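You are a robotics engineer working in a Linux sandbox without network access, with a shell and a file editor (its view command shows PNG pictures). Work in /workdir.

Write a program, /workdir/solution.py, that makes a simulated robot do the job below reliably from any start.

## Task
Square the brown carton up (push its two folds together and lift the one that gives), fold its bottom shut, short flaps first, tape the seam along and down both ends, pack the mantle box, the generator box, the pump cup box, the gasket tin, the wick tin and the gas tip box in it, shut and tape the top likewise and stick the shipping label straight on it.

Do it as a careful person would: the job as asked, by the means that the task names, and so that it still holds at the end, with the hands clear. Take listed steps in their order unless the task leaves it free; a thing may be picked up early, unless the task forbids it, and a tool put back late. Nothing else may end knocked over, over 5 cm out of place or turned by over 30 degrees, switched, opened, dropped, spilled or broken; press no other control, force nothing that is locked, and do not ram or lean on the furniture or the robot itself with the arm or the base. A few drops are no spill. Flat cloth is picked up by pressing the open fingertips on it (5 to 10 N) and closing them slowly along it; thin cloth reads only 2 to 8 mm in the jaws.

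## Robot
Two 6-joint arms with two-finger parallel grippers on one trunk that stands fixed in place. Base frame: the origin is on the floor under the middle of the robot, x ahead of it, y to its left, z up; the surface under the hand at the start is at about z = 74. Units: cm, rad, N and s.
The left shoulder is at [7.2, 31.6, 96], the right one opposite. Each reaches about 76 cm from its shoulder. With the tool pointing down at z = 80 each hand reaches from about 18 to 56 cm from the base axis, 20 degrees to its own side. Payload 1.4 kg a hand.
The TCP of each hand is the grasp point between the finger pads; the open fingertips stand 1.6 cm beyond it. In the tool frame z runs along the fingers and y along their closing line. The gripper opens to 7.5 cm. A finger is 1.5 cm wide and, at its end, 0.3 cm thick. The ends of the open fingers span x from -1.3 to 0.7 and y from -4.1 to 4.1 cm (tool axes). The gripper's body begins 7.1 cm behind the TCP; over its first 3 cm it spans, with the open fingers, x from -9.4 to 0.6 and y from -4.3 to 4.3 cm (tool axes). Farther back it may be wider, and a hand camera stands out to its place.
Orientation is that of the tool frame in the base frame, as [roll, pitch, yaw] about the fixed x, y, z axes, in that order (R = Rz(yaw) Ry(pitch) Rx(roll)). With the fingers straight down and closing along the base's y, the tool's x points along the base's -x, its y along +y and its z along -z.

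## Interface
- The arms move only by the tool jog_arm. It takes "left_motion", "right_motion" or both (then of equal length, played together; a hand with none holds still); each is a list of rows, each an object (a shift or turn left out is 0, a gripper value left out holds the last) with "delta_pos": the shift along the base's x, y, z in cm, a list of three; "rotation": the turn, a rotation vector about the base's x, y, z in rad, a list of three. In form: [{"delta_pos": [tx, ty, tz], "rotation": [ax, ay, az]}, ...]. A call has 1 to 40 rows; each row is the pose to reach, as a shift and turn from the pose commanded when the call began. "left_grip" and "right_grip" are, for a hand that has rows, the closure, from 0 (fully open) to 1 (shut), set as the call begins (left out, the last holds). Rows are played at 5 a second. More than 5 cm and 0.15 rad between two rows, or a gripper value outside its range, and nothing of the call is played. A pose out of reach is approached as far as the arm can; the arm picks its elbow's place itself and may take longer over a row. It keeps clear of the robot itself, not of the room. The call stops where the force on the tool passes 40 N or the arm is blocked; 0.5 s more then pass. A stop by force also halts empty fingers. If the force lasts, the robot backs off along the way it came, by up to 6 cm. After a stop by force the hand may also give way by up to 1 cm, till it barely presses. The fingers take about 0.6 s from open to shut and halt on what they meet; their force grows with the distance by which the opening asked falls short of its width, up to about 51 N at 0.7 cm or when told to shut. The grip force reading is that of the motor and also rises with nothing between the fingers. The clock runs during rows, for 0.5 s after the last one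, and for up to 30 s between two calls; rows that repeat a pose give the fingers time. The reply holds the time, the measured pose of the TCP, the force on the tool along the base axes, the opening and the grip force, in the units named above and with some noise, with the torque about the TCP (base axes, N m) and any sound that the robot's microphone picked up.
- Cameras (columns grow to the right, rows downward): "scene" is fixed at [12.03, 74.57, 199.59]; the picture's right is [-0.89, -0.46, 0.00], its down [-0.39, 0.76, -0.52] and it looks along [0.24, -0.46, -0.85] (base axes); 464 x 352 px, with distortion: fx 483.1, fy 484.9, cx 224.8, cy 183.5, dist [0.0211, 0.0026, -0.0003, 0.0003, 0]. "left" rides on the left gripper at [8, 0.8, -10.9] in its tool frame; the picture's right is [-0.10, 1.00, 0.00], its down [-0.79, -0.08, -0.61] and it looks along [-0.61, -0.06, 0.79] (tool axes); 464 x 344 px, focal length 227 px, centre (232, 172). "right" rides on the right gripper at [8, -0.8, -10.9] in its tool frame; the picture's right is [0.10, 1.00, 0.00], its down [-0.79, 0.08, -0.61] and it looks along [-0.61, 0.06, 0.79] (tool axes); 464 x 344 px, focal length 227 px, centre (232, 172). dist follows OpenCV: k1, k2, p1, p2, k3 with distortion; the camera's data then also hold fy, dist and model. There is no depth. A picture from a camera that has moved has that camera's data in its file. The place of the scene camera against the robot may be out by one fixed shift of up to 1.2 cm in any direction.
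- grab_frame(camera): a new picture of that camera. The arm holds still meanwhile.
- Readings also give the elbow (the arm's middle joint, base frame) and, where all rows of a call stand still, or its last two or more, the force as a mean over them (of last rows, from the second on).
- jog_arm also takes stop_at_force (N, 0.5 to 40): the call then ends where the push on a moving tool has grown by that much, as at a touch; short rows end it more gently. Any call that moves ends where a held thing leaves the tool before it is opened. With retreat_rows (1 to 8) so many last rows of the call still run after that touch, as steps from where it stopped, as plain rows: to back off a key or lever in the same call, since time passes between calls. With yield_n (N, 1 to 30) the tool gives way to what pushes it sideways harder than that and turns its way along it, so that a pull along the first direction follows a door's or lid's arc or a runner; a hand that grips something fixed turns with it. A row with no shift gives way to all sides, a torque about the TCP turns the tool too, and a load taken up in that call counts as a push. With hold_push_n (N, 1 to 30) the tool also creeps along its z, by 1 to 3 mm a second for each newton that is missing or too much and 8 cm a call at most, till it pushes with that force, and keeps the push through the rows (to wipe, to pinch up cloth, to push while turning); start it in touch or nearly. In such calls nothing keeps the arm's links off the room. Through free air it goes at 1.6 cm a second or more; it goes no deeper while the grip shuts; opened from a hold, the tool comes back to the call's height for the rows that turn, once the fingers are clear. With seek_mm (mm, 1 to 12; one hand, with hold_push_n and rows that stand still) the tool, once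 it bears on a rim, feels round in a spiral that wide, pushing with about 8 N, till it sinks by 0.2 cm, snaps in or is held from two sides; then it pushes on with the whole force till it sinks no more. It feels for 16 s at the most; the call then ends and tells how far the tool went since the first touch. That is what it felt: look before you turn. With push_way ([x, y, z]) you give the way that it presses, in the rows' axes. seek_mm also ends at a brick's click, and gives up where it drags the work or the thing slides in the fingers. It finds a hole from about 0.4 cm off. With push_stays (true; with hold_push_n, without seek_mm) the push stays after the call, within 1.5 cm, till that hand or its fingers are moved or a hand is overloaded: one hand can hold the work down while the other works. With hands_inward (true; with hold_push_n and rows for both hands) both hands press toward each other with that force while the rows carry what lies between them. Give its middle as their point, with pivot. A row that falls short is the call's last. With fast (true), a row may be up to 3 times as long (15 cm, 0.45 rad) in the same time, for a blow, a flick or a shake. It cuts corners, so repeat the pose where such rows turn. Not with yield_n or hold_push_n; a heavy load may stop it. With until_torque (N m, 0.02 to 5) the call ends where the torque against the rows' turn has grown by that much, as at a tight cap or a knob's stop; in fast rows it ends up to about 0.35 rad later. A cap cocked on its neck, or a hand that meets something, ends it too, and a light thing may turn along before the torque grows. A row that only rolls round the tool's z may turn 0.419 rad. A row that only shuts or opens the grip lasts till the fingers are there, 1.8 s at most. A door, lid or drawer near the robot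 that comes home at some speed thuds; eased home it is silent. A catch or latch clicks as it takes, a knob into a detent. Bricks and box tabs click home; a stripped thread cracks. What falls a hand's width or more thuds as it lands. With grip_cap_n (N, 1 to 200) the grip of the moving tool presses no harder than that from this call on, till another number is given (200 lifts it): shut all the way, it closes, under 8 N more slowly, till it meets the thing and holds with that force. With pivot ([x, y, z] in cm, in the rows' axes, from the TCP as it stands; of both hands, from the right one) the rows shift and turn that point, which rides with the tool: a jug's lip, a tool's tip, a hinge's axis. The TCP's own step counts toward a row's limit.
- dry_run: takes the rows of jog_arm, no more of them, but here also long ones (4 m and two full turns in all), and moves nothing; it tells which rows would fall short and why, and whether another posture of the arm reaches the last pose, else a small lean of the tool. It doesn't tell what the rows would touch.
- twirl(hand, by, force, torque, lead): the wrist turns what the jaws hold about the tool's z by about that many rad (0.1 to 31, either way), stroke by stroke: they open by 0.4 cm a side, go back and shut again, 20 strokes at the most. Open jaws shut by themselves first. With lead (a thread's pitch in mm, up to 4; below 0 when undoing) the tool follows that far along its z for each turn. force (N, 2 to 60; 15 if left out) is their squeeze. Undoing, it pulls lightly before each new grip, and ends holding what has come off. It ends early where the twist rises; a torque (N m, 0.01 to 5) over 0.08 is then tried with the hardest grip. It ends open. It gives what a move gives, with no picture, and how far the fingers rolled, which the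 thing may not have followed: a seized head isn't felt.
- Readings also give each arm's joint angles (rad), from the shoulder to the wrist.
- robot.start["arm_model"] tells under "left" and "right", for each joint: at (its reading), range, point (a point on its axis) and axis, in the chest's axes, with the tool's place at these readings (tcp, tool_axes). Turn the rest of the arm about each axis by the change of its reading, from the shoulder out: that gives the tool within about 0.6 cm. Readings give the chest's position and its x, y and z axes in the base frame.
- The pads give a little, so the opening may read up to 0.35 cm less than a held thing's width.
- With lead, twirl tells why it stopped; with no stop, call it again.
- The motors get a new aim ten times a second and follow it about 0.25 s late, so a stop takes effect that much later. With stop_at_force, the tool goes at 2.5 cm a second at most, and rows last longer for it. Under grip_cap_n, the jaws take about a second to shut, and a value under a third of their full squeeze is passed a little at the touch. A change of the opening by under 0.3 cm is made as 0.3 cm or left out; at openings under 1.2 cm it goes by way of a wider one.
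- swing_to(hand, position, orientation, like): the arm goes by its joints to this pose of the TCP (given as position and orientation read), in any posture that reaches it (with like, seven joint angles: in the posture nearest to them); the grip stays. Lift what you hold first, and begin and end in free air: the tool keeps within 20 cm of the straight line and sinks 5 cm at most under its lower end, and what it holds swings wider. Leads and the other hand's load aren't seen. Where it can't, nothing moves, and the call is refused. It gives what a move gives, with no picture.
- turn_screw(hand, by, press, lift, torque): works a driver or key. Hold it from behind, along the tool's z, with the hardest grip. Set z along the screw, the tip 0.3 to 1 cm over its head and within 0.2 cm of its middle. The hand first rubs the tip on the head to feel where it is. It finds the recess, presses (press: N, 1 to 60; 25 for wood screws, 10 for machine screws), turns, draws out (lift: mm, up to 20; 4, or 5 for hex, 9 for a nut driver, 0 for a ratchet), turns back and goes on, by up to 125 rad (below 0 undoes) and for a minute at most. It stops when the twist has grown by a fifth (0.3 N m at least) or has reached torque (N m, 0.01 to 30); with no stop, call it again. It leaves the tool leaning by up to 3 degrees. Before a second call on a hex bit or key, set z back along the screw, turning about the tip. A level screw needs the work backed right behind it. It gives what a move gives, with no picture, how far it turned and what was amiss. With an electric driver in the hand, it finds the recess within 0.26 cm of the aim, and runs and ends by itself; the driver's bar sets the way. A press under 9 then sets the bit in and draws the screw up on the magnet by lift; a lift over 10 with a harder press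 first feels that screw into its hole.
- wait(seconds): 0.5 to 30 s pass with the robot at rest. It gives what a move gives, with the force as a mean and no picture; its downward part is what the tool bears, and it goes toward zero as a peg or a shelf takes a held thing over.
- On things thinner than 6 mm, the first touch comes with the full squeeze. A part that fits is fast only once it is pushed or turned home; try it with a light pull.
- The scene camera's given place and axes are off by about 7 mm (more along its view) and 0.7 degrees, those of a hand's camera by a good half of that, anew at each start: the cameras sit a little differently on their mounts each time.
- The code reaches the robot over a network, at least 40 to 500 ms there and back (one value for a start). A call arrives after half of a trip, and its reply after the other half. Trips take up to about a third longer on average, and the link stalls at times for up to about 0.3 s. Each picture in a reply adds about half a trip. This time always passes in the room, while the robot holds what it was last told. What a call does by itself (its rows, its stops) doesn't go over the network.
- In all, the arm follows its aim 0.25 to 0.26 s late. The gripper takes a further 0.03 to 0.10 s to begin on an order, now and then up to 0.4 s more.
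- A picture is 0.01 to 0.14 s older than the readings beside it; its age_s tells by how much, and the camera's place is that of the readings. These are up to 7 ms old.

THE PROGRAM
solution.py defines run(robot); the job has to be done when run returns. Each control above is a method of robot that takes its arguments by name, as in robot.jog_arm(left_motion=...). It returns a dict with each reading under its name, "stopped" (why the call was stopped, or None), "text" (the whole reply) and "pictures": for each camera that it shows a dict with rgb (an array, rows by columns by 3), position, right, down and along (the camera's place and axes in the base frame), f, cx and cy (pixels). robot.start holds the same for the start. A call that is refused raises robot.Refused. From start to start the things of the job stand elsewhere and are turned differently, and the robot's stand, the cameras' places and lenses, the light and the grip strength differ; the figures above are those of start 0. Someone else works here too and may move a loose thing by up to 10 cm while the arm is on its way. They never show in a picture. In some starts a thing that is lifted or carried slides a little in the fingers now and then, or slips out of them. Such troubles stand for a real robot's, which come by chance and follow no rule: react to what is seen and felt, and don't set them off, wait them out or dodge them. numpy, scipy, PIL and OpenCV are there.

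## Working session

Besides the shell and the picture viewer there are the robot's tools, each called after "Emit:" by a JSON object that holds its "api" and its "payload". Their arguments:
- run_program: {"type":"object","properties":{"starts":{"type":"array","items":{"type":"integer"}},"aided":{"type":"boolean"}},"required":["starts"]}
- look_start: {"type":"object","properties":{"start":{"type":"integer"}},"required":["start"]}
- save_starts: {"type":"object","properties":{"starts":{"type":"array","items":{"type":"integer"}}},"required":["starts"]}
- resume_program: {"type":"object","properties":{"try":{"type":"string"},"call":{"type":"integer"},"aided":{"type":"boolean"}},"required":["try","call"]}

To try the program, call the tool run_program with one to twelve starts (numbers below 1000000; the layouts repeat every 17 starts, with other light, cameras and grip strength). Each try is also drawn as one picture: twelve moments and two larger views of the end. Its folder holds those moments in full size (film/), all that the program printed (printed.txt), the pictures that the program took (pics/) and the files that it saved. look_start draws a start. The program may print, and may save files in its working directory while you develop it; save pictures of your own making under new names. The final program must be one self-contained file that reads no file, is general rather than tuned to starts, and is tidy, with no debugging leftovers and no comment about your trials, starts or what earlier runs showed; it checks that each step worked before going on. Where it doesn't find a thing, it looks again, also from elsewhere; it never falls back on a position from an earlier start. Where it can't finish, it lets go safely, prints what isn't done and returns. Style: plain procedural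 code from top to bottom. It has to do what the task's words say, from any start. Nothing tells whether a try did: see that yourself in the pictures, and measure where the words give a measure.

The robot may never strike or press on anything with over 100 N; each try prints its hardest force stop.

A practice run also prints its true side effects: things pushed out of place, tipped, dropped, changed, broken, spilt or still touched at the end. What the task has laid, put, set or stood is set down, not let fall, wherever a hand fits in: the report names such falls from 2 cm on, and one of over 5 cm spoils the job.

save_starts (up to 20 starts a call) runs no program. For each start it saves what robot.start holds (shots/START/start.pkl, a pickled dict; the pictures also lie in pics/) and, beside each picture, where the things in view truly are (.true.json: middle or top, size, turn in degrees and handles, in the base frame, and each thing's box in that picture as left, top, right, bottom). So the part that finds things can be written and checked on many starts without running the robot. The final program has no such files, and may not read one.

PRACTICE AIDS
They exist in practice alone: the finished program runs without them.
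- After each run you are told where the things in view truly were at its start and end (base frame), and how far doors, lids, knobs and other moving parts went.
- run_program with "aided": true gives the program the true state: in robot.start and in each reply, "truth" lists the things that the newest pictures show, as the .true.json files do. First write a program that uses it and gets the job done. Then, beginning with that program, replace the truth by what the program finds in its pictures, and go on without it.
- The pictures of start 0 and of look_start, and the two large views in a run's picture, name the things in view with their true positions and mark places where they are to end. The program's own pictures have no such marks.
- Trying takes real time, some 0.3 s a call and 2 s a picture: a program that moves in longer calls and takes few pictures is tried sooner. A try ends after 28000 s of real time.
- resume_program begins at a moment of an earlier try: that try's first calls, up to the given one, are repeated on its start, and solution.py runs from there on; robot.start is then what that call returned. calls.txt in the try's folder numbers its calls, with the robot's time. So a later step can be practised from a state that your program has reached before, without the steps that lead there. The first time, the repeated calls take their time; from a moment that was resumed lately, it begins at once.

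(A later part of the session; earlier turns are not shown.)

Emit:
{"api": "run_program", "payload": {"starts": [0,2,3,5,6,8,9,10], "aided": true}}

```text
start 0: the program ran to its end; ended at 1250 s after 488 calls; force stops 0; side effects: none; picture: runs/127_start0/film.png
truly, at the start (base frame, cm): brown carton middle [40.6, 9.5, 74.2], turned -90.0 degrees; mantle box middle [56.5, 28.7, 76.7], turned 175.0 degrees; brown carton inside top [36.2, 9.5, 81.8], turned -90.0 degrees; generator box middle [57.2, 50.2, 76.4], turned 175.0 degrees; pump cup box middle [46.0, 29.3, 76.6], turned 179.0 degrees; gasket tin middle [57.6, 39.2, 76.4], turned 175.0 degrees; wick tin middle [46.6, 39.8, 76.8], turned 179.0 degrees; gas tip box middle [46.2, 50.8, 76.5], turned 179.0 degrees; shipping label middle [48.1, -40.1, 82.7], turned -91.0 degrees; brown carton back bottom flap middle [31.8, -5.5, 75.1], turned to 0.0 degrees (shut 90.0, open 0.0); brown carton front bottom flap middle [31.7, 9.5, 74.2], turned to 0.0 degrees (shut 90.0, open 0.0); brown carton left bottom flap middle [32.1, 13.0, 74.8], turned to 0.0 degrees (shut 90.0, open 0.0); brown carton back wall middle [40.7, -5.5, 75.1], turned to 178.0 degrees (shut 90.0, open 0.0); brown carton left wall middle [40.6, 13.0, 74.8], turned to 2.0 degrees (shut 90.0, open 0.0); brown carton back top flap middle [49.6, -5.5, 75.1], turned to 0.0 degrees (shut 90.0, open 0.0); brown carton front top flap middle [49.5, 9.5, 74.2], turned to 0.0 degrees (shut 90.0, open 0.0)
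truly, at the end (base frame, cm): brown carton middle [42.6, 2.2, 79.2], turned 13.0 degrees; shipping label middle [43.4, -2.2, 84.5], turned -80.0 degrees; brown carton left top flap middle [37.1, -6.9, 83.9], turned to 90.0 degrees (shut 90.0, open 0.0); brown carton front top flap middle [43.4, -1.5, 84.3], turned to 90.3 degrees (shut 90.0, open 0.0); brown carton back top flap middle [45.1, -9.1, 84.3], turned to 90.0 degrees (shut 90.0, open 0.0); brown carton left wall middle [33.3, -7.8, 79.2], turned to 90.3 degrees (shut 90.0, open 0.0); brown carton back wall middle [45.9, -12.8, 79.2], turned to 89.7 degrees (shut 90.0, open 0.0); brown carton right top flap middle [51.4, -3.6, 83.9], turned to 90.0 degrees (shut 90.0, open 0.0); red tape gun middle [48.1, -24.7, 78.1], turned -1.0 degrees; packing tool board middle [48.7, -31.7, 74.6], turned -91.0 degrees; label feeder middle [50.8, -40.2, 78.9], turned -91.0 degrees
truly, parts that move: brown carton back bottom flap turns from 90 (shut) to 0 (open) degrees: 0 at the start, -10.9 to 90.3 on the way, 89.8 at the end; brown carton front bottom flap turns from 90 (shut) to 0 (open) degrees: 0 at the start, -0.2 to 90.3 on the way, 89.9 at the end; brown carton left bottom flap turns from 90 (shut) to 0 (open) degrees: 0 at the start, 0 to 166.4 on the way, 89.7 at the end; brown carton back wall turns from 90 (shut) to 0 (open) degrees: 178 at the start, 45 to 178 on the way, 89.7 at the end; brown carton left wall turns from 90 (shut) to 0 (open) degrees: 2 at the start, 2 to 135 on the way, 90.3 at the end; brown carton back top flap turns from 90 (shut) to 0 (open) degrees: 0 at the start, -1 to 90.3 on the way, 90 at the end; brown carton front top flap turns from 90 (shut) to 0 (open) degrees: 0 at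 the start, -1.2 to 90.3 on the way, 90.3 at the end; brown carton left top flap turns from 90 (shut) to 0 (open) degrees: 0 at the start, -1.5 to 154.2 on the way, 90 at the end
DONE 488 1248.5

start 2: the program ran to its end; ended at 1208 s after 465 calls; force stops 0; side effects: none; picture: runs/127_start2/film.png
truly, at the start (base frame, cm): brown carton middle [47.0, -0.2, 74.2], turned -90.0 degrees; mantle box middle [56.9, 23.1, 76.7], turned 168.0 degrees; brown carton inside top [42.5, -0.2, 81.8], turned -90.0 degrees; generator box middle [60.3, 44.3, 76.4], turned 168.0 degrees; pump cup box middle [46.6, 25.0, 76.6], turned 172.0 degrees; gasket tin middle [59.3, 33.3, 76.4], turned 167.0 degrees; wick tin middle [48.5, 35.3, 76.8], turned 172.0 degrees; gas tip box middle [49.5, 46.3, 76.5], turned 172.0 degrees; shipping label middle [51.0, -51.5, 82.7], turned -90.0 degrees; brown carton front bottom flap middle [38.1, -0.2, 74.2], turned to 0.0 degrees (shut 90.0, open 0.0); brown carton left bottom flap middle [38.5, 3.3, 74.8], turned to 0.0 degrees (shut 90.0, open 0.0); brown carton back bottom flap middle [38.1, -15.2, 75.1], turned to 0.0 degrees (shut 90.0, open 0.0); brown carton left wall middle [47.0, 3.3, 74.8], turned to 2.0 degrees (shut 90.0, open 0.0); brown carton back wall middle [47.0, -15.2, 75.1], turned to 178.0 degrees (shut 90.0, open 0.0); copper reserve cap middle [42.5, 61.2, 76.1], turned -90.0 degrees; brown carton left top flap middle [55.5, 3.3, 74.8], turned to 0.0 degrees (shut 90.0, open 0.0)
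truly, at the end (base frame, cm): brown carton middle [41.8, 2.3, 79.2], turned 12.0 degrees; shipping label middle [42.4, -1.8, 84.5], turned -79.0 degrees; brown carton left top flap middle [36.1, -6.9, 83.9], turned to 90.0 degrees (shut 90.0, open 0.0); brown carton back top flap middle [43.9, -9.1, 84.3], turned to 90.0 degrees (shut 90.0, open 0.0); brown carton front top flap middle [42.6, -1.4, 84.3], turned to 90.3 degrees (shut 90.0, open 0.0); brown carton back wall middle [44.7, -12.8, 79.2], turned to 88.9 degrees (shut 90.0, open 0.0); brown carton left wall middle [32.3, -7.6, 79.2], turned to 91.1 degrees (shut 90.0, open 0.0); brown carton right top flap middle [50.4, -3.6, 83.9], turned to 90.1 degrees (shut 90.0, open 0.0); red tape gun middle [50.9, -36.0, 78.1], turned -1.0 degrees; packing tool board middle [51.5, -43.0, 74.6], turned -90.0 degrees; order board middle [54.0, 34.8, 74.6], turned 170.0 degrees
truly, parts that move: brown carton front bottom flap turns from 90 (shut) to 0 (open) degrees: 0 at the start, -0.8 to 90.4 on the way, 90 at the end; brown carton left bottom flap turns from 90 (shut) to 0 (open) degrees: 0 at the start, 0 to 172 on the way, 89.7 at the end; brown carton back bottom flap turns from 90 (shut) to 0 (open) degrees: 0 at the start, -9.5 to 90.3 on the way, 89.9 at the end; brown carton left wall turns from 90 (shut) to 0 (open) degrees: 2 at the start, 2 to 135 on the way, 91.1 at the end; brown carton back wall turns from 90 (shut) to 0 (open) degrees: 178 at the start, 45 to 178 on the way, 88.9 at the end; brown carton left top flap turns from 90 (shut) to 0 (open) degrees: 0 at the start, -1.3 to 154.2 on the way, 90 at the end; brown carton back top flap turns from 90 (shut) to 0 (open) degrees: 0 at the start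, -1.7 to 90.3 on the way, 90 at the end; brown carton front top flap turns from 90 (shut) to 0 (open) degrees: 0 at the start, -0.9 to 90.3 on the way, 90.3 at the end
DONE 465 1206.3

start 3: the program ran to its end; ended at 1188 s after 440 calls; force stops 0; side effects: none; picture: runs/127_start3/film.png
truly, at the start (base frame, cm): mantle box middle [52.8, 36.8, 76.7], turned -110.0 degrees; brown carton inside top [35.7, 4.9, 81.8], turned -106.0 degrees; generator box middle [32.2, 42.9, 76.4], turned -110.0 degrees; pump cup box middle [49.6, 26.8, 76.6], turned -106.0 degrees; gasket tin middle [43.0, 40.5, 76.4], turned -110.0 degrees; wick tin middle [39.6, 30.0, 76.8], turned -106.0 degrees; gas tip box middle [28.8, 32.5, 76.5], turned -105.0 degrees; shipping label middle [39.0, -53.0, 82.7], turned -90.0 degrees; brown carton back bottom flap middle [27.4, -8.3, 75.1], turned to 0.0 degrees (shut 90.0, open 0.0); brown carton front bottom flap middle [31.4, 6.1, 74.2], turned to 0.0 degrees (shut 90.0, open 0.0); brown carton back wall middle [36.0, -10.7, 75.1], turned to 178.0 degrees (shut 90.0, open 0.0); brown carton left bottom flap middle [32.8, 9.4, 74.8], turned to 0.0 degrees (shut 90.0, open 0.0); brown carton left wall middle [40.9, 7.1, 74.8], turned to 2.0 degrees (shut 90.0, open 0.0); brown carton back top flap middle [44.5, -13.1, 75.1], turned to 0.0 degrees (shut 90.0, open 0.0); order board middle [40.8, 35.4, 74.6], turned -108.0 degrees; brown carton front top flap middle [48.6, 1.4, 74.2], turned to 0.0 degrees (shut 90.0, open 0.0)
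truly, at the end (base frame, cm): brown carton middle [42.4, 1.8, 79.2], turned 11.0 degrees; shipping label middle [39.0, -53.0, 82.7], turned -90.0 degrees; brown carton left top flap middle [36.6, -7.1, 83.9], turned to 90.0 degrees (shut 90.0, open 0.0); brown carton front top flap middle [43.1, -2.0, 84.3], turned to 90.3 degrees (shut 90.0, open 0.0); brown carton back top flap middle [44.6, -9.6, 84.3], turned to 90.1 degrees (shut 90.0, open 0.0); brown carton back wall middle [45.3, -13.3, 79.2], turned to 90.4 degrees (shut 90.0, open 0.0); brown carton left wall middle [32.9, -7.8, 79.2], turned to 89.6 degrees (shut 90.0, open 0.0); brown carton right top flap middle [51.1, -4.4, 83.9], turned to 90.1 degrees (shut 90.0, open 0.0); red tape gun middle [39.0, -37.5, 78.1], turned -1.0 degrees; packing tool board middle [39.5, -44.5, 74.6], turned -90.0 degrees; order board middle [40.8, 35.4, 74.6], turned -108.0 degrees; label feeder middle [41.6, -53.0, 78.9], turned -90.0 degrees
truly, parts that move: brown carton back bottom flap turns from 90 (shut) to 0 (open) degrees: 0 at the start, -10.7 to 90.3 on the way, 90 at the end; brown carton front bottom flap turns from 90 (shut) to 0 (open) degrees: 0 at the start, 0 to 90.3 on the way, 90 at the end; brown carton back wall turns from 90 (shut) to 0 (open) degrees: 178 at the start, 45 to 178 on the way, 90.4 at the end; brown carton left bottom flap turns from 90 (shut) to 0 (open) degrees: 0 at the start, 0 to 166.1 on the way, 89.8 at the end; brown carton left wall turns from 90 (shut) to 0 (open) degrees: 2 at the start, 2 to 135 on the way, 89.6 at the end; brown carton back top flap turns from 90 (shut) to 0 (open) degrees: 0 at the start, -1.7 to 90.3 on the way, 90.1 at the end; brown carton front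 top flap turns from 90 (shut) to 0 (open) degrees: 0 at the start, -1.6 to 90.3 on the way, 90.3 at the end; brown carton right bottom flap turns from 90 (shut) to 0 (open) degrees: -0 at the start, -1.3 to 163 on the way, 89.7 at the end
DONE 440 1185.7

start 5: the program ran to its end; ended at 1173 s after 457 calls; force stops 0; side effects: none; picture: runs/127_start5/film.png
truly, at the start (base frame, cm): brown carton middle [34.4, -1.7, 74.2], turned -103.0 degrees; mantle box middle [33.5, 19.3, 76.7], turned 123.0 degrees; brown carton inside top [30.0, -0.8, 81.8], turned -103.0 degrees; generator box middle [50.8, 32.1, 76.4], turned 123.0 degrees; pump cup box middle [27.4, 27.9, 76.6], turned 127.0 degrees; gasket tin middle [42.4, 24.9, 76.4], turned 123.0 degrees; wick tin middle [36.0, 33.9, 76.8], turned 127.0 degrees; gas tip box middle [44.4, 41.1, 76.5], turned 128.0 degrees; shipping label middle [39.8, -58.0, 82.7], turned -91.0 degrees; brown carton front bottom flap middle [25.7, 0.2, 74.2], turned to 0.0 degrees (shut 90.0, open 0.0); brown carton left bottom flap middle [26.9, 3.6, 74.8], turned to 0.0 degrees (shut 90.0, open 0.0); brown carton left wall middle [35.2, 1.7, 74.8], turned to 2.0 degrees (shut 90.0, open 0.0); brown carton back bottom flap middle [22.4, -14.4, 75.1], turned to 0.0 degrees (shut 90.0, open 0.0); brown carton back wall middle [31.1, -16.4, 75.1], turned to 178.0 degrees (shut 90.0, open 0.0); brown carton left top flap middle [43.4, -0.2, 74.8], turned to 0.0 degrees (shut 90.0, open 0.0); brown carton front top flap middle [43.1, -3.7, 74.2], turned to 0.0 degrees (shut 90.0, open 0.0)
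truly, at the end (base frame, cm): brown carton middle [41.3, 1.9, 79.2], turned 13.0 degrees; shipping label middle [42.1, -3.1, 84.5], turned -82.0 degrees; brown carton left top flap middle [35.7, -7.3, 83.9], turned to 90.0 degrees (shut 90.0, open 0.0); brown carton back top flap middle [43.7, -9.4, 84.3], turned to 90.0 degrees (shut 90.0, open 0.0); brown carton front top flap middle [42.1, -1.9, 84.3], turned to 90.3 degrees (shut 90.0, open 0.0); brown carton left wall middle [32.0, -8.1, 79.2], turned to 90.7 degrees (shut 90.0, open 0.0); brown carton back wall middle [44.5, -13.2, 79.2], turned to 89.3 degrees (shut 90.0, open 0.0); red tape gun middle [40.2, -42.7, 78.1], turned -2.0 degrees; order board middle [39.6, 29.7, 74.6], turned 125.0 degrees; packing tool board middle [40.5, -49.5, 74.6], turned -91.0 degrees
truly, parts that move: brown carton front bottom flap turns from 90 (shut) to 0 (open) degrees: 0 at the start, -0.9 to 90.3 on the way, 90 at the end; brown carton left bottom flap turns from 90 (shut) to 0 (open) degrees: 0 at the start, 0 to 167.2 on the way, 89.7 at the end; brown carton left wall turns from 90 (shut) to 0 (open) degrees: 2 at the start, 2 to 135 on the way, 90.7 at the end; brown carton back bottom flap turns from 90 (shut) to 0 (open) degrees: 0 at the start, -11.6 to 90.3 on the way, 89.9 at the end; brown carton back wall turns from 90 (shut) to 0 (open) degrees: 178 at the start, 45 to 178 on the way, 89.3 at the end; brown carton left top flap turns from 90 (shut) to 0 (open) degrees: 0 at the start, -1.7 to 165 on the way, 90 at the end; brown carton front top flap turns from 90 (shut) to 0 (open) degrees: 0 at the start, -1.7 to 90.3 on the way, 90.3 at the end; brown carton back top flap turns from 90 (shut) to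 0 (open) degrees: 0 at the start, -1.6 to 90.3 on the way, 90 at the end
DONE 457 1171.5

start 6: the program ran to its end; ended at 503 s after 207 calls; force stops 0; side effects: none; picture: runs/127_start6/film.png
truly, at the start (base frame, cm): mantle box middle [57.3, 40.2, 76.7], turned -99.0 degrees; brown carton inside top [39.3, 7.7, 81.8], turned -93.0 degrees; generator box middle [35.9, 42.5, 76.4], turned -99.0 degrees; pump cup box middle [55.9, 29.8, 76.6], turned -95.0 degrees; gasket tin middle [46.9, 42.1, 76.4], turned -100.0 degrees; wick tin middle [45.5, 31.1, 76.8], turned -95.0 degrees; gas tip box middle [34.5, 31.6, 76.5], turned -95.0 degrees; shipping label middle [44.4, -46.3, 82.7], turned -88.0 degrees; brown carton back bottom flap middle [34.2, -7.1, 75.1], turned to 0.0 degrees (shut 90.0, open 0.0); brown carton front bottom flap middle [34.9, 7.9, 74.2], turned to 0.0 degrees (shut 90.0, open 0.0); brown carton left bottom flap middle [35.4, 11.4, 74.8], turned to 0.0 degrees (shut 90.0, open 0.0); brown carton back wall middle [43.0, -7.5, 75.1], turned to 178.0 degrees (shut 90.0, open 0.0); brown carton left wall middle [43.9, 11.0, 74.8], turned to 2.0 degrees (shut 90.0, open 0.0); brown carton back top flap middle [51.9, -7.9, 75.1], turned to 0.0 degrees (shut 90.0, open 0.0); order board middle [45.7, 36.7, 74.6], turned -97.0 degrees; brown carton front top flap middle [52.6, 7.1, 74.2], turned to 0.0 degrees (shut 90.0, open 0.0)
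truly, at the end (base frame, cm): brown carton middle [41.0, 1.9, 86.6], turned -173.0 degrees; mantle box middle [57.3, 40.2, 76.7], turned -99.0 degrees; brown carton inside top [42.0, -5.8, 91.1], turned -173.0 degrees; generator box middle [35.9, 42.5, 76.4], turned -99.0 degrees; pump cup box middle [55.9, 29.8, 76.6], turned -95.0 degrees; gasket tin middle [46.9, 42.1, 76.4], turned -100.0 degrees; wick tin middle [45.5, 31.1, 76.8], turned -95.0 degrees; gas tip box middle [34.5, 31.6, 76.5], turned -95.0 degrees; shipping label middle [44.4, -46.3, 82.7], turned -88.0 degrees; brown carton front bottom flap middle [41.0, 2.0, 95.5], turned to -1.4 degrees (shut 90.0, open 0.0); brown carton back bottom flap middle [41.5, -13.8, 95.5], turned to -3.8 degrees (shut 90.0, open 0.0); brown carton right bottom flap middle [30.1, -7.1, 95.1], turned to -1.1 degrees (shut 90.0, open 0.0); brown carton left bottom flap middle [50.2, -4.6, 94.5], turned to 34.5 degrees (shut 90.0, open 0.0); brown carton right wall middle [30.2, -7.1, 86.6], turned to 84.5 degrees (shut 90.0, open 0.0); brown carton back wall middle [41.5, -13.5, 86.6], turned to 95.5 degrees (shut 90.0, open 0.0); brown carton left wall middle [52.4, -4.5, 86.6], turned to 84.5 degrees (shut 90.0, open 0.0)
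truly, parts that move: brown carton back bottom flap turns from 90 (shut) to 0 (open) degrees: 0 at the start, -11.4 to 0.9 on the way, -3.8 at the end; brown carton front bottom flap turns from 90 (shut) to 0 (open) degrees: 0 at the start, -2.2 to 0.1 on the way, -1.4 at the end; brown carton left bottom flap turns from 90 (shut) to 0 (open) degrees: 0 at the start, 0 to 62 on the way, 34.5 at the end; brown carton back wall turns from 90 (shut) to 0 (open) degrees: 178 at the start, 45 to 178 on the way, 95.5 at the end; brown carton left wall turns from 90 (shut) to 0 (open) degrees: 2 at the start, 2 to 135 on the way, 84.5 at the end; brown carton back top flap turns from 90 (shut) to 0 (open) degrees: 0 at the start, -1.5 to 1.4 on the way, 1.3 at the end; brown carton front top flap turns from 90 (shut) to 0 (open) degrees: 0 at the start, -0.9 to 2.1 on the way, 0.1 at the end; brown carton left top flap turns from 90 (shut) to 0 (open) degrees: 0 at the start, -1.6 to 0 on the way, -1.1 at the end
FAILED fold_flaps 207 Trouble('the flaps do not fold') fold_flaps:1182

start 8: the program ran to its end; ended at 1091 s after 399 calls; force stops 0; side effects: or gun is still touched; or carton front top is still touched; picture: runs/127_start8/film.png
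truly, at the start (base frame, cm): brown carton middle [37.0, 4.8, 74.2], turned -90.0 degrees; mantle box middle [28.3, 40.1, 76.7], turned 70.0 degrees; brown carton inside top [32.5, 4.8, 81.8], turned -90.0 degrees; generator box middle [48.8, 33.7, 76.4], turned 70.0 degrees; pump cup box middle [31.6, 50.0, 76.6], turned 74.0 degrees; gasket tin middle [38.1, 36.3, 76.4], turned 69.0 degrees; wick tin middle [41.6, 46.7, 76.8], turned 74.0 degrees; gas tip box middle [52.3, 44.2, 76.5], turned 74.0 degrees; shipping label middle [41.0, -46.5, 82.7], turned -90.0 degrees; brown carton front bottom flap middle [28.1, 4.8, 74.2], turned to 0.0 degrees (shut 90.0, open 0.0); brown carton left bottom flap middle [28.5, 8.3, 74.8], turned to 0.0 degrees (shut 90.0, open 0.0); brown carton back bottom flap middle [28.1, -10.2, 75.1], turned to 0.0 degrees (shut 90.0, open 0.0); brown carton left wall middle [37.0, 8.3, 74.8], turned to 2.0 degrees (shut 90.0, open 0.0); brown carton back wall middle [37.0, -10.2, 75.1], turned to 178.0 degrees (shut 90.0, open 0.0); brown carton front top flap middle [45.9, 4.8, 74.2], turned to 0.0 degrees (shut 90.0, open 0.0); brown carton left top flap middle [45.5, 8.3, 74.8], turned to 0.0 degrees (shut 90.0, open 0.0)
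truly, at the end (base frame, cm): brown carton middle [39.9, 1.9, 79.2], turned 14.0 degrees; shipping label middle [41.0, -46.5, 82.7], turned -90.0 degrees; brown carton right top flap middle [48.9, -3.7, 83.9], turned to 90.1 degrees (shut 90.0, open 0.0); red tape gun middle [21.0, -11.4, 94.8], turned 17.0 degrees; brown carton front top flap middle [40.9, -1.8, 84.3], turned to 90.3 degrees (shut 90.0, open 0.0); brown carton back top flap middle [42.7, -9.3, 84.3], turned to 90.3 degrees (shut 90.0, open 0.0); brown carton back wall middle [43.7, -13.0, 79.2], turned to 89.8 degrees (shut 90.0, open 0.0); brown carton left top flap middle [34.7, -7.4, 83.9], turned to 90.1 degrees (shut 90.0, open 0.0); brown carton left wall middle [31.0, -8.3, 79.2], turned to 90.2 degrees (shut 90.0, open 0.0); carton leaflet middle [75.4, -2.6, 87.3], turned -88.0 degrees; packing tool board middle [41.5, -38.0, 74.6], turned -90.0 degrees
truly, parts that move: brown carton front bottom flap turns from 90 (shut) to 0 (open) degrees: 0 at the start, -0.1 to 90.3 on the way, 90 at the end; brown carton left bottom flap turns from 90 (shut) to 0 (open) degrees: 0 at the start, 0 to 164.6 on the way, 89.7 at the end; brown carton back bottom flap turns from 90 (shut) to 0 (open) degrees: 0 at the start, -12.5 to 90.3 on the way, 90 at the end; brown carton left wall turns from 90 (shut) to 0 (open) degrees: 2 at the start, 2 to 135 on the way, 90.2 at the end; brown carton back wall turns from 90 (shut) to 0 (open) degrees: 178 at the start, 45 to 178 on the way, 89.8 at the end; brown carton front top flap turns from 90 (shut) to 0 (open) degrees: 0 at the start, -1.5 to 90.3 on the way, 90.3 at the end; brown carton left top flap turns from 90 (shut) to 0 (open) degrees: 0 at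 the start, -1.7 to 163.5 on the way, 90.1 at the end; brown carton back top flap turns from 90 (shut) to 0 (open) degrees: 0 at the start, -1.7 to 90.3 on the way, 90.3 at the end
FAILED lay_tape2 399 Trouble('the tape is not cut') lay_tape:1309

start 9: the program ran to its end; ended at 579 s after 216 calls; force stops 0; side effects: none; picture: runs/127_start9/film.png
truly, at the start (base frame, cm): brown carton middle [40.9, 0.1, 74.2], turned -94.0 degrees; mantle box middle [55.2, 25.6, 76.7], turned -152.0 degrees; brown carton inside top [36.4, 0.4, 81.8], turned -94.0 degrees; generator box middle [44.0, 43.9, 76.4], turned -152.0 degrees; pump cup box middle [46.2, 20.3, 76.6], turned -148.0 degrees; gasket tin middle [50.4, 34.9, 76.4], turned -152.0 degrees; wick tin middle [40.9, 29.4, 76.8], turned -148.0 degrees; gas tip box middle [34.5, 38.4, 76.5], turned -147.0 degrees; shipping label middle [47.5, -49.8, 82.7], turned -90.0 degrees; brown carton back bottom flap middle [31.1, -14.3, 75.1], turned to 0.0 degrees (shut 90.0, open 0.0); brown carton front bottom flap middle [32.0, 0.7, 74.2], turned to 0.0 degrees (shut 90.0, open 0.0); brown carton left bottom flap middle [32.6, 4.2, 74.8], turned to 0.0 degrees (shut 90.0, open 0.0); brown carton back wall middle [39.9, -14.8, 75.1], turned to 178.0 degrees (shut 90.0, open 0.0); order board middle [45.4, 32.6, 74.6], turned -150.0 degrees; brown carton left wall middle [41.1, 3.6, 74.8], turned to 2.0 degrees (shut 90.0, open 0.0); brown carton back top flap middle [48.8, -15.4, 75.1], turned to 0.0 degrees (shut 90.0, open 0.0)
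truly, at the end (base frame, cm): brown carton middle [41.2, 7.5, 78.4], turned 7.0 degrees; mantle box middle [55.2, 25.6, 76.7], turned -152.0 degrees; brown carton inside top [42.4, -1.2, 78.8], turned 7.0 degrees; generator box middle [44.0, 43.9, 76.4], turned -152.0 degrees; pump cup box middle [46.2, 20.3, 76.6], turned -148.0 degrees; gasket tin middle [50.4, 34.9, 76.4], turned -152.0 degrees; wick tin middle [40.9, 29.4, 76.8], turned -148.0 degrees; gas tip box middle [34.5, 38.4, 76.5], turned -147.0 degrees; shipping label middle [47.5, -49.8, 82.7], turned -90.0 degrees; brown carton back top flap middle [42.9, -0.4, 94.2], turned to 0.8 degrees (shut 90.0, open 0.0); brown carton back wall middle [43.5, -5.2, 86.7], turned to 92.6 degrees (shut 90.0, open 0.0); brown carton front top flap middle [40.6, 12.1, 86.0], turned to 3.5 degrees (shut 90.0, open 0.0); brown carton left top flap middle [30.7, 4.3, 89.7], turned to 0.0 degrees (shut 90.0, open 0.0); brown carton left wall middle [31.3, -0.3, 82.6], turned to 87.4 degrees (shut 90.0, open 0.0); brown carton right top flap middle [52.8, 7.2, 89.7], turned to 0.8 degrees (shut 90.0, open 0.0); brown carton back bottom flap middle [43.8, -7.0, 78.8], turned to 46.7 degrees (shut 90.0, open 0.0)
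truly, parts that move: brown carton back bottom flap turns from 90 (shut) to 0 (open) degrees: 0 at the start, -9.2 to 90.3 on the way, 46.7 at the end; brown carton front bottom flap turns from 90 (shut) to 0 (open) degrees: 0 at the start, -0.1 to 90.4 on the way, 69.4 at the end; brown carton left bottom flap turns from 90 (shut) to 0 (open) degrees: 0 at the start, 0 to 168.8 on the way, 88.9 at the end; brown carton back wall turns from 90 (shut) to 0 (open) degrees: 178 at the start, 45 to 178 on the way, 92.6 at the end; brown carton left wall turns from 90 (shut) to 0 (open) degrees: 2 at the start, 2 to 135 on the way, 87.4 at the end; brown carton back top flap turns from 90 (shut) to 0 (open) degrees: 0 at the start, -1.3 to 5.7 on the way, 0.8 at the end; brown carton left top flap turns from 90 (shut) to 0 (open) degrees: 0 at the start, -1.3 to 0 on the way, 0 at the end; brown carton front top flap turns from 90 (shut) to 0 (open) degrees: 0 at the start, -0.2 to 16.7 on the way, 3.5 at the end
FAILED turn_up 216 Trouble('the carton is not to be seen') see_carton:999 < w:5 < turn_up:1398

start 10: the program ran to its end; ended at 433 s after 163 calls; force stops 0; side effects: or gun is still touched; or carton back bottom is still touched; or carton front bottom is still touched; picture: runs/127_start10/film.png
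truly, at the start (base frame, cm): brown carton middle [45.4, -5.9, 74.2], turned -86.0 degrees; mantle box middle [56.6, 14.4, 76.7], turned -172.0 degrees; brown carton inside top [40.9, -6.2, 81.8], turned -86.0 degrees; generator box middle [52.2, 35.5, 76.4], turned -171.0 degrees; pump cup box middle [46.3, 12.5, 76.6], turned -167.0 degrees; gasket tin middle [55.2, 24.8, 76.4], turned -172.0 degrees; wick tin middle [44.4, 22.8, 76.8], turned -167.0 degrees; gas tip box middle [41.4, 33.5, 76.5], turned -167.0 degrees; shipping label middle [52.7, -56.0, 82.7], turned -89.0 degrees; brown carton front bottom flap middle [36.5, -6.5, 74.2], turned to 0.0 degrees (shut 90.0, open 0.0); brown carton back bottom flap middle [37.5, -21.5, 75.1], turned to 0.0 degrees (shut 90.0, open 0.0); brown carton left bottom flap middle [36.7, -3.0, 74.8], turned to 0.0 degrees (shut 90.0, open 0.0); brown carton back wall middle [46.4, -20.9, 75.1], turned to 178.0 degrees (shut 90.0, open 0.0); brown carton left wall middle [45.2, -2.4, 74.8], turned to 2.0 degrees (shut 90.0, open 0.0); copper reserve cap middle [42.5, 56.2, 76.1], turned -90.0 degrees; winged air valve middle [42.5, 63.3, 76.2], turned -90.0 degrees
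truly, at the end (base frame, cm): brown carton middle [39.9, 1.0, 86.6], turned -167.0 degrees; mantle box middle [56.6, 14.4, 76.7], turned -172.0 degrees; brown carton inside top [41.6, -6.5, 91.1], turned -167.0 degrees; generator box middle [52.2, 35.5, 76.4], turned -171.0 degrees; pump cup box middle [46.2, 12.7, 76.6], turned -170.0 degrees; gasket tin middle [55.2, 24.8, 76.4], turned -172.0 degrees; wick tin middle [44.4, 22.8, 76.8], turned -167.0 degrees; gas tip box middle [41.4, 33.5, 76.5], turned -167.0 degrees; shipping label middle [52.7, -56.0, 82.7], turned -89.0 degrees; brown carton front bottom flap middle [40.8, -2.8, 91.7], turned to 90.4 degrees (shut 90.0, open 0.0); brown carton back bottom flap middle [42.5, -10.3, 91.7], turned to 90.5 degrees (shut 90.0, open 0.0); brown carton right bottom flap middle [34.5, -8.1, 91.2], turned to 91.9 degrees (shut 90.0, open 0.0); red tape gun middle [55.3, -2.3, 106.7], turned 16.0 degrees; brown carton left bottom flap middle [48.9, -4.9, 90.9], turned to 95.5 degrees (shut 90.0, open 0.0); brown carton back wall middle [43.4, -14.0, 86.6], turned to 89.8 degrees (shut 90.0, open 0.0); brown carton right wall middle [30.7, -9.0, 86.6], turned to 90.2 degrees (shut 90.0, open 0.0)
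truly, parts that move: brown carton front bottom flap turns from 90 (shut) to 0 (open) degrees: 0 at the start, -0.1 to 90.4 on the way, 90.4 at the end; brown carton back bottom flap turns from 90 (shut) to 0 (open) degrees: 0 at the start, -6.1 to 90.5 on the way, 90.5 at the end; brown carton left bottom flap turns from 90 (shut) to 0 (open) degrees: 0 at the start, 0 to 172 on the way, 95.5 at the end; brown carton back wall turns from 90 (shut) to 0 (open) degrees: 178 at the start, 45 to 178 on the way, 89.8 at the end; brown carton left wall turns from 90 (shut) to 0 (open) degrees: 2 at the start, 2 to 135 on the way, 89.6 at the end; brown carton back top flap turns from 90 (shut) to 0 (open) degrees: 0 at the start, -0.6 to 6.9 on the way, 0.1 at the end; brown carton front top flap turns from 90 (shut) to 0 (open) degrees: 0 at the start, -0.6 to 4.5 on the way, 4.5 at the end; brown carton left top flap turns from 90 (shut) to 0 (open) degrees: 0 at the start, -1.3 to 0 on the way, -0.9 at the end
FAILED lay_tape 163 Trouble('a pose is out of reach') move:302 < go:327 < roll:1286 < w:5 < lay_tape:1300
```

```bash
cd /workdir; for s in 0 2 3 5; do ./lc.sh 127_start$s 0 '^(!|item|label|FAIL|gun \[-17|gun \[12|>lead|on end)' | cut -c1-330 | grep -v "^  item .* w[0-9.]* *$"; done
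```

```text
== 0 
  gun [12.7 -5.4 4.0]rip est [13.5 0.5 -4.5] 7 true [13.5 -0.4 -4.3] 8 F [-6 -1 -0] [40.9 -6.3] [11 1 90 90 90 90] 
  gun [-17.0 -6.0 22.0]rip snap est [-16.9 0.3 -5.6] 22 true [-17.0 0.2 -6.1] 23 F [0 2 -4] [42.2 -6.4] [13 1 90 90 90 90] on end [50.5 0.1 2.6] 0.23 [50.4 7.7 85.4]93/89 
  item mant [56.3 28.5 -5.0 -0.3] 0.63 [56.5 28.7 76.7 175.0] 
  item gene [57.1 49.8 -4.9 -0.5] 0.60 [57.2 50.2 76.4 175.0] 
  item pump [45.9 29.1 -0.6 -0.4] 0.61 [46.0 29.3 76.6 179.0] 
  item gask [57.6 38.9 -2.0 -0.2] 0.41 [57.6 39.2 76.4 175.0] 
  item wick [46.3 39.5 12.6 -0.3] 0.23 [46.6 39.8 76.8 179.0] 
  item gas  [45.8 50.6 -0.2 -0.1] 0.53 [46.2 50.8 76.5 179.0] 
  items  man[-4.8 2.5 76.2]0 gen[-4.1 -2.4 76.0]5 pum[5.6 2.6 76.1]0 gas[0.6 2.2 77.0]57 wic[4.4 -2.2 76.3]0 gas[0.2 -2.4 78.1]5 
  gun [12.7 -5.4 4.0]rip est [13.1 0.4 -5.0] 5 true [13.1 -0.4 -4.7] 6 F [-7 -1 -0] [43.3 -5.2] [12 -0 90 90 90 90] 
  gun [-17.0 -6.0 22.0]rip snap est [-17.0 0.2 -5.6] 22 true [-17.3 0.5 -6.0] 22 F [0 1 -2] [44.4 -5.1] [13 -0 90 90 90 90] label at [48.2 -40.2 -0.2 0.2] 0.85 [48.1, -40.1, 82.7] label up ([46.4, -40.2, 94.4], -91.0, 46, [90.5, 98.3]) [-5.8 -34.7 -14.0] label end ([43.4, -2.2, 84.5], -80.0, 0, [84.5, 84.5]) [-0.2 3.2 -3.0]
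== 2 
  gun [12.7 -5.4 4.0] est [13.2 0.2 -5.2] 6 true [12.9 -0.5 -4.7] 7 F [-6 -1 0] [41.8 -7.1] [11 1 90 90 90 90] 
  gun [-17.0 -6.0 22.0]snap rip est [-17.2 0.5 -5.4] 22 true [-17.5 1.2 -5.7] 23 F [-0 -0 -2] [43.0 -6.6] [13 1 90 90 90 90] on end [50.4 0.2 1.4] 0.25 [50.5 7.6 85.4]91/89 
  item mant [56.6 23.4 168.1 -0.3] 0.63 [56.9 23.1 76.7 168.0] 
  item gene [59.8 44.4 168.1 -0.4] 0.63 [60.3 44.3 76.4 168.0] 
  item pump [46.5 25.2 172.8 -0.4] 0.62 [46.6 25.0 76.6 172.0] 
  item gask [59.0 33.4 -1.5 -0.1] 0.41 [59.3 33.3 76.4 167.0] 
  item wick [48.1 35.4 7.0 -0.2] 0.20 [48.5 35.3 76.8 172.0] 268:! stopped in row 7 (left hand): the held thing left the tool; the commanded pose is now the measured one 
  item wick [46.6 36.2 -0.2 -0.3] 0.21 [46.9 36.2 76.8 178.0] 
  item wick [46.5 36.2 3.1 -0.3] 0.23 [46.9 36.2 76.8 178.0] 
  item gas  [49.1 46.4 172.5 -0.1] 0.48 [49.5 46.3 76.5 172.0] 
  items  man[-2.1 2.5 76.1]4 gen[-4.7 -2.2 75.9]0 pum[4.2 3.1 76.1]0 gas[-0.7 2.8 78.7]4 wic[3.0 -1.6 76.3]10 gas[-1.0 -2.1 78.7]7 
  gun [12.7 -5.4 4.0]rip est [13.3 0.4 -4.5] 6 true [12.8 -0.1 -4.0] 6 F [-5 -1 0] [42.1 -5.2] [10 -1 90 90 90 90] 
  gun [-17.0 -6.0 22.0]snap rip est [-16.9 0.1 -5.7] 22 true [-17.3 0.5 -6.0] 23 F [-0 1 -2] [43.4 -5.1] [12 -1 90 90 90 90] label at [51.1 -51.2 0.0 0.2] 0.85 [51.0, -51.5, 82.7] label up ([49.7, -51.7, 94.7], -91.0, 46, [90.8, 98.5]) [-3.5 -46.9 -13.0] label end ([42.4, -1.8, 84.5], -79.0, 0, [84.5, 84.6]) [-0.1 3.5 -1.0]
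== 3 
  gun [12.7 -5.4 4.0]rip est [13.4 0.6 -5.0] 6 true [12.6 -0.4 -4.9] 6 F [-7 -1 -0] [40.6 -7.3] [11 -0 90 90 90 90] 
  gun [-17.0 -6.0 22.0]rip snap est [-16.8 0.4 -5.5] 23 true [-17.6 0.7 -5.6] 22 F [-0 1 -2] [42.3 -7.2] [15 -0 90 90 90 90] on end [50.8 -0.0 0.1] 0.24 [50.7 7.5 85.4]-90/90 
  item mant [52.8 36.9 70.4 -0.2] 0.64 [52.8 36.8 76.7 -110.0] 
  item gene [32.2 43.1 70.7 -0.2] 0.67 [32.2 42.9 76.4 -110.0] 
  item pump [49.5 26.4 74.1 -0.4] 0.62 [49.6 26.8 76.6 -106.0] 
  item gask [43.0 40.6 1.3 0.0] 0.48 [43.0 40.5 76.4 -110.0] 
  item wick [39.7 30.1 -5.8 -0.3] 0.24 [39.6 30.0 76.8 -106.0] 
  item gas  [28.9 32.6 74.9 -0.0] 0.61 [28.8 32.5 76.5 -105.0] 
  items  man[-1.9 2.2 76.1]4 gen[-2.5 -2.7 75.8]4 pum[4.4 2.8 76.1]0 gas[-0.8 2.9 78.7]4 gas[-0.4 -2.6 78.2]4 
  gun [12.7 -5.4 4.0]rip est [13.5 0.8 -5.0] 6 true [13.0 -0.8 -5.0] 5 F [-8 -1 -1] [42.7 -5.7] [9 0 90 90 90 90] 
  gun [-17.0 -6.0 22.0]rip snap est [-16.6 0.1 -5.7] 22 true [-17.2 0.2 -5.9] 22 F [0 1 -1] [43.9 -5.7] [10 0 90 90 90 90] label at [39.1 -52.7 0.4 0.2] 0.84 [39.0, -53.0, 82.7] 414:! stopped in row 7 (right hand): the arm was blocked; the commanded pose is now the measured one the right forearm leant on someth 415:!  the right 
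== 5 
  gun [12.7 -5.4 4.0]rip est [12.6 0.5 -5.6] 4 true [12.5 -0.4 -5.6] 5 F [-6 -1 0] [40.9 -7.0] [10 1 90 90 90 90] 
  gun [-17.0 -6.0 22.0]rip snap est [-17.7 0.4 -5.7] 21 true [-18.1 -0.1 -6.3] 22 F [2 1 -2] [41.9 -7.4] [13 1 90 90 90 90] on end [50.6 0.0 -1.3] 0.23 [50.8 7.6 85.4]89/89 
  item mant [33.5 18.9 123.1 0.0] 0.64 [33.5 19.3 76.7 123.0] 
  item gene [50.7 31.7 123.2 -0.3] 0.70 [50.8 32.1 76.4 123.0] 
  item pump [27.6 27.2 127.3 -0.2] 0.68 [27.4 27.9 76.6 127.0] 
  item gask [42.6 24.8 3.7 -0.0] 0.49 [42.4 24.9 76.4 123.0] 
  item wick [36.2 33.5 3.8 -0.3] 0.25 [36.0 33.9 76.8 127.0] 
  item gas  [44.4 40.8 127.7 -0.1] 0.44 [44.4 41.1 76.5 128.0] 
  items  man[-2.8 2.3 76.2]5 gen[-2.5 -2.6 75.9]4 pum[3.5 2.6 76.1]8 gas[-0.4 2.4 78.7]5 wic[4.2 -2.2 76.3]0 gas[-0.5 -2.4 78.2]4 
  gun [12.7 -5.4 4.0]rip est [13.0 0.7 -4.6] 5 true [12.8 -0.3 -4.3] 6 F [-6 -1 -0] [42.1 -5.4] [11 -1 90 90 90 90] 
  gun [-17.0 -6.0 22.0]rip snap est [-17.1 0.2 -5.7] 22 true [-17.5 0.1 -6.2] 22 F [1 1 -2] [42.9 -5.5] [13 -1 90 90 90 90] label at [39.7 -57.8 -1.3 0.2] 0.86 [39.8, -58.0, 82.7] label up ([38.4, -58.6, 94.4], -92.0, 46, [90.5, 98.3]) [-16.4 -50.7 -15.0] label end ([42.1, -3.1, 84.5], -82.0, 0, [84.4, 84.6]) [-0.3 2.6 -5.0]
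```

```bash
cd /workdir && ./lc.sh 127_start6 stand_up | cut -c1-900; ./lc.sh 127_start8 fold_flaps2 | cut -c1-500;  ./lc.sh 127_start9 fold_flaps | cut -c1-700; ./lc.sh 127_start10 fold_flaps | cut -c1-700
```

```text
== 6 STAND_UP 70:(43.1 -6.3 6 -5)-0 -1 0 -5 TRUE_UP >leadleft:1,right:3 79:(41.0 -6.0 6 -1)-0 -1 0 -4 FOLD_FLAPS >fold_far 86:(37.2 -6.4 13 -5)31 -1 -2 -4 >leadright:3 95:(40.9 -6.4 7 -3)31 -1 -1 -4 >fold_far 102:(36.9 -6.8 16 -5)32 -1 -2 -4 >leadright:3 111:(41.3 -6.4 6 -5)32 -1 -1 -4 >fold_far 118:(37.5 -6.7 13 -5)34 -1 -1 -4 >leadright:3 127:(41.1 -6.3 7 -4)34 -1 -1 -4 >fold_far 134:(37.2 -6.4 14 -5)34 -1 -1 -4 >leadright:3 143:(41.3 -5.9 7 -5)34 -1 -1 -4 >fold_far 150:(37.4 -6.4 14 -5)34 -1 -1 -4 >leadright:3 159:(41.1 -6.0 7 -5)34 -1 -1 -4 >fold_far 166:(37.4 -6.1 14 -5)34 -1 -2 -4 >leadright:3 175:(41.1 -5.9 7 -5)34 -1 -1 -4 >fold_far 182:(37.3 -5.8 16 -5)34 -1 -2 -4 >leadright:3 191:(41.4 -5.7 7 -5)34 -1 -1 -4 >fold_far 198:(37.5 -5.8 14 -5)35 -1 -1 -4 >leadright:3 207:(41.2 -5.8 7 -6)34 -1 -1 -4 FAILED Trouble('the flaps do not fold')
== 8 FOLD_FLAPS2 >leadleft:2 298:(41.7 -4.9 7 -0)1 0 1 1 >fold_far 305:(42.6 -5.0 5 -0)68 0 0 1 >fold1 312:(42.5 -5.0 5 -0)68 46 0 1 >crease1 328:(42.7 -4.7 5 -0)68 87 0 1 >crease0 344:(43.5 -4.8 7 -0)89 87 0 1 >leadright:3 353:(40.7 -5.9 12 -0)89 87 0 0 >fold2 360:(41.4 -6.9 13 -0)89 87 48 0 >fold3 367:(41.8 -5.3 14 -0)89 87 48 47 TAKE_GUN2 gun at [55.1 -36.4 -1.8] 0.68 [55.3 -36.3 78.1] LAY_TAPE2 
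  gun [12.7 -5.4 4.0]rip est [13.0 0.7 -4.0] 5 true [12.7 -0.3 -3.9] 5 F [-5 -0 -1] [41.7 -5.5] [14 -0 90 90 90 90] 
  gun [9.0 1.1 15.0]rip est [8.9 0.3 1.2] 15 true [8.8 -0.1 1.0] 16 F [1 -0 -9] [41.7 -5.5] [14 -0 90 90 90 90] 
  gun [-2.5 1.1 44.0]rip est [-2.5 0.3 1.4] 44 true [-2.5 -0.2 1.1] 45 F [-1 -1 -8] [41.7 -5.5] [14 -0 90 90 90 90] 396:!  right hand out of reach, approached as far as the arm can: row 37 (row 37: the arm would meet the robot's body; short by 0.5 cm 397:!  right hand out of reach, approached as far as the arm can: row 2 (row 2: the arm would meet the robot's body; short by 0.4 cm a 
  gun [-17.0 -6.0 22.0]rip est [-12.1 -0.3 -1.0] 58 true [-12.9 -0.7 -2.0] 54 F [56 93 -75] [41.7 -5.5] [14 -0 90 90 90 90] FAILED Trouble('the tape is not cut')
== 9 FOLD_FLAPS >fold_far 86:(42.4 -6.4 5 -3)67 -1 -0 -0 >fold1 93:(41.8 -6.3 4 -2)67 54 -0 -0 >crease1 109:(40.7 -6.2 3 -3)67 114 -0 -0 >crease0 125:(42.5 -6.7 8 -3)93 87 -0 -0 >leadright:3 134:(39.7 -6.5 10 -3)93 87 -0 -1 >fold2 141:(40.8 -7.9 10 -3)90 89 47 -1 >fold3 148:(41.0 -6.7 10 -0)89 88 47 48 TAKE_GUN gun at [61.1 -39.2 -0.0] 0.68 [61.0 -39.1 78.1] LAY_TAPE 
  gun [12.7 -5.4 4.0] est [12.4 0.6 -4.6] 4 true [12.1 -0.9 -4.4] 4 F [-6 -1 0] [40.9 -7.6] [10 0 89 89 81 79] 
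  gun [9.0 1.1 15.0]rip est [9.4 0.8 2.3] 17 true [9.1 0.6 2.2] 18 F [-0 -1 -10] [40.9 -7.6] [10 1 89 89 81 80] 171:!  heard: snap 
  gun [-2.5 1.1 44.0]snap est [-2.7 0.3 1.6] 44 true [-3.1 0.2 1.1] 45 F [-0 -0 -9] [40.6 -7.5] [7 1 90 90 90 48] 
  gun [-17.0 -6.0 22.0]rip snap est [-17.3 0.4 -5.6] 22 true [-17.8 0.6 -6.0] 22 F [1 1 -3] [42.1 -8.1] [12 2 90 90 90 47] PUT_GUN 191:[44.9 -7.5] [15 -2 90 90 90 90] 0.21 true [44.7 -7.8] [14 -1 89 88 53 47] z86.6 TIP_OVER TURN_UP on end [50.7 0.4 3.8] 0.23 [50.2 7.8 85.4]-87/92 206:!  left hand out of reach, approached as far as the arm can: row 1 (row 1: the arm can't take that pose from this posture; short b FAILED Trouble('the carton is not to be seen')
== 10 FOLD_FLAPS >fold_far 86:(45.8 -2.7 5 -3)68 -1 0 -1 >fold1 93:(44.8 -2.7 5 -2)68 54 -0 -1 >crease1 109:(43.6 -2.4 5 -3)67 112 -0 -1 >crease0 125:(45.4 -2.9 10 -3)96 86 -0 -1 >leadright:3 134:(40.2 -5.6 10 -3)96 86 -0 0 >fold2 141:(41.3 -7.1 11 -3)96 90 48 0 >fold3 148:(41.6 -6.1 13 -0)96 87 47 48 TAKE_GUN gun at [66.0 -45.4 0.9] 0.64 [66.0 -45.0 78.1] LAY_TAPE FAILED Trouble('a pose is out of reach')
```

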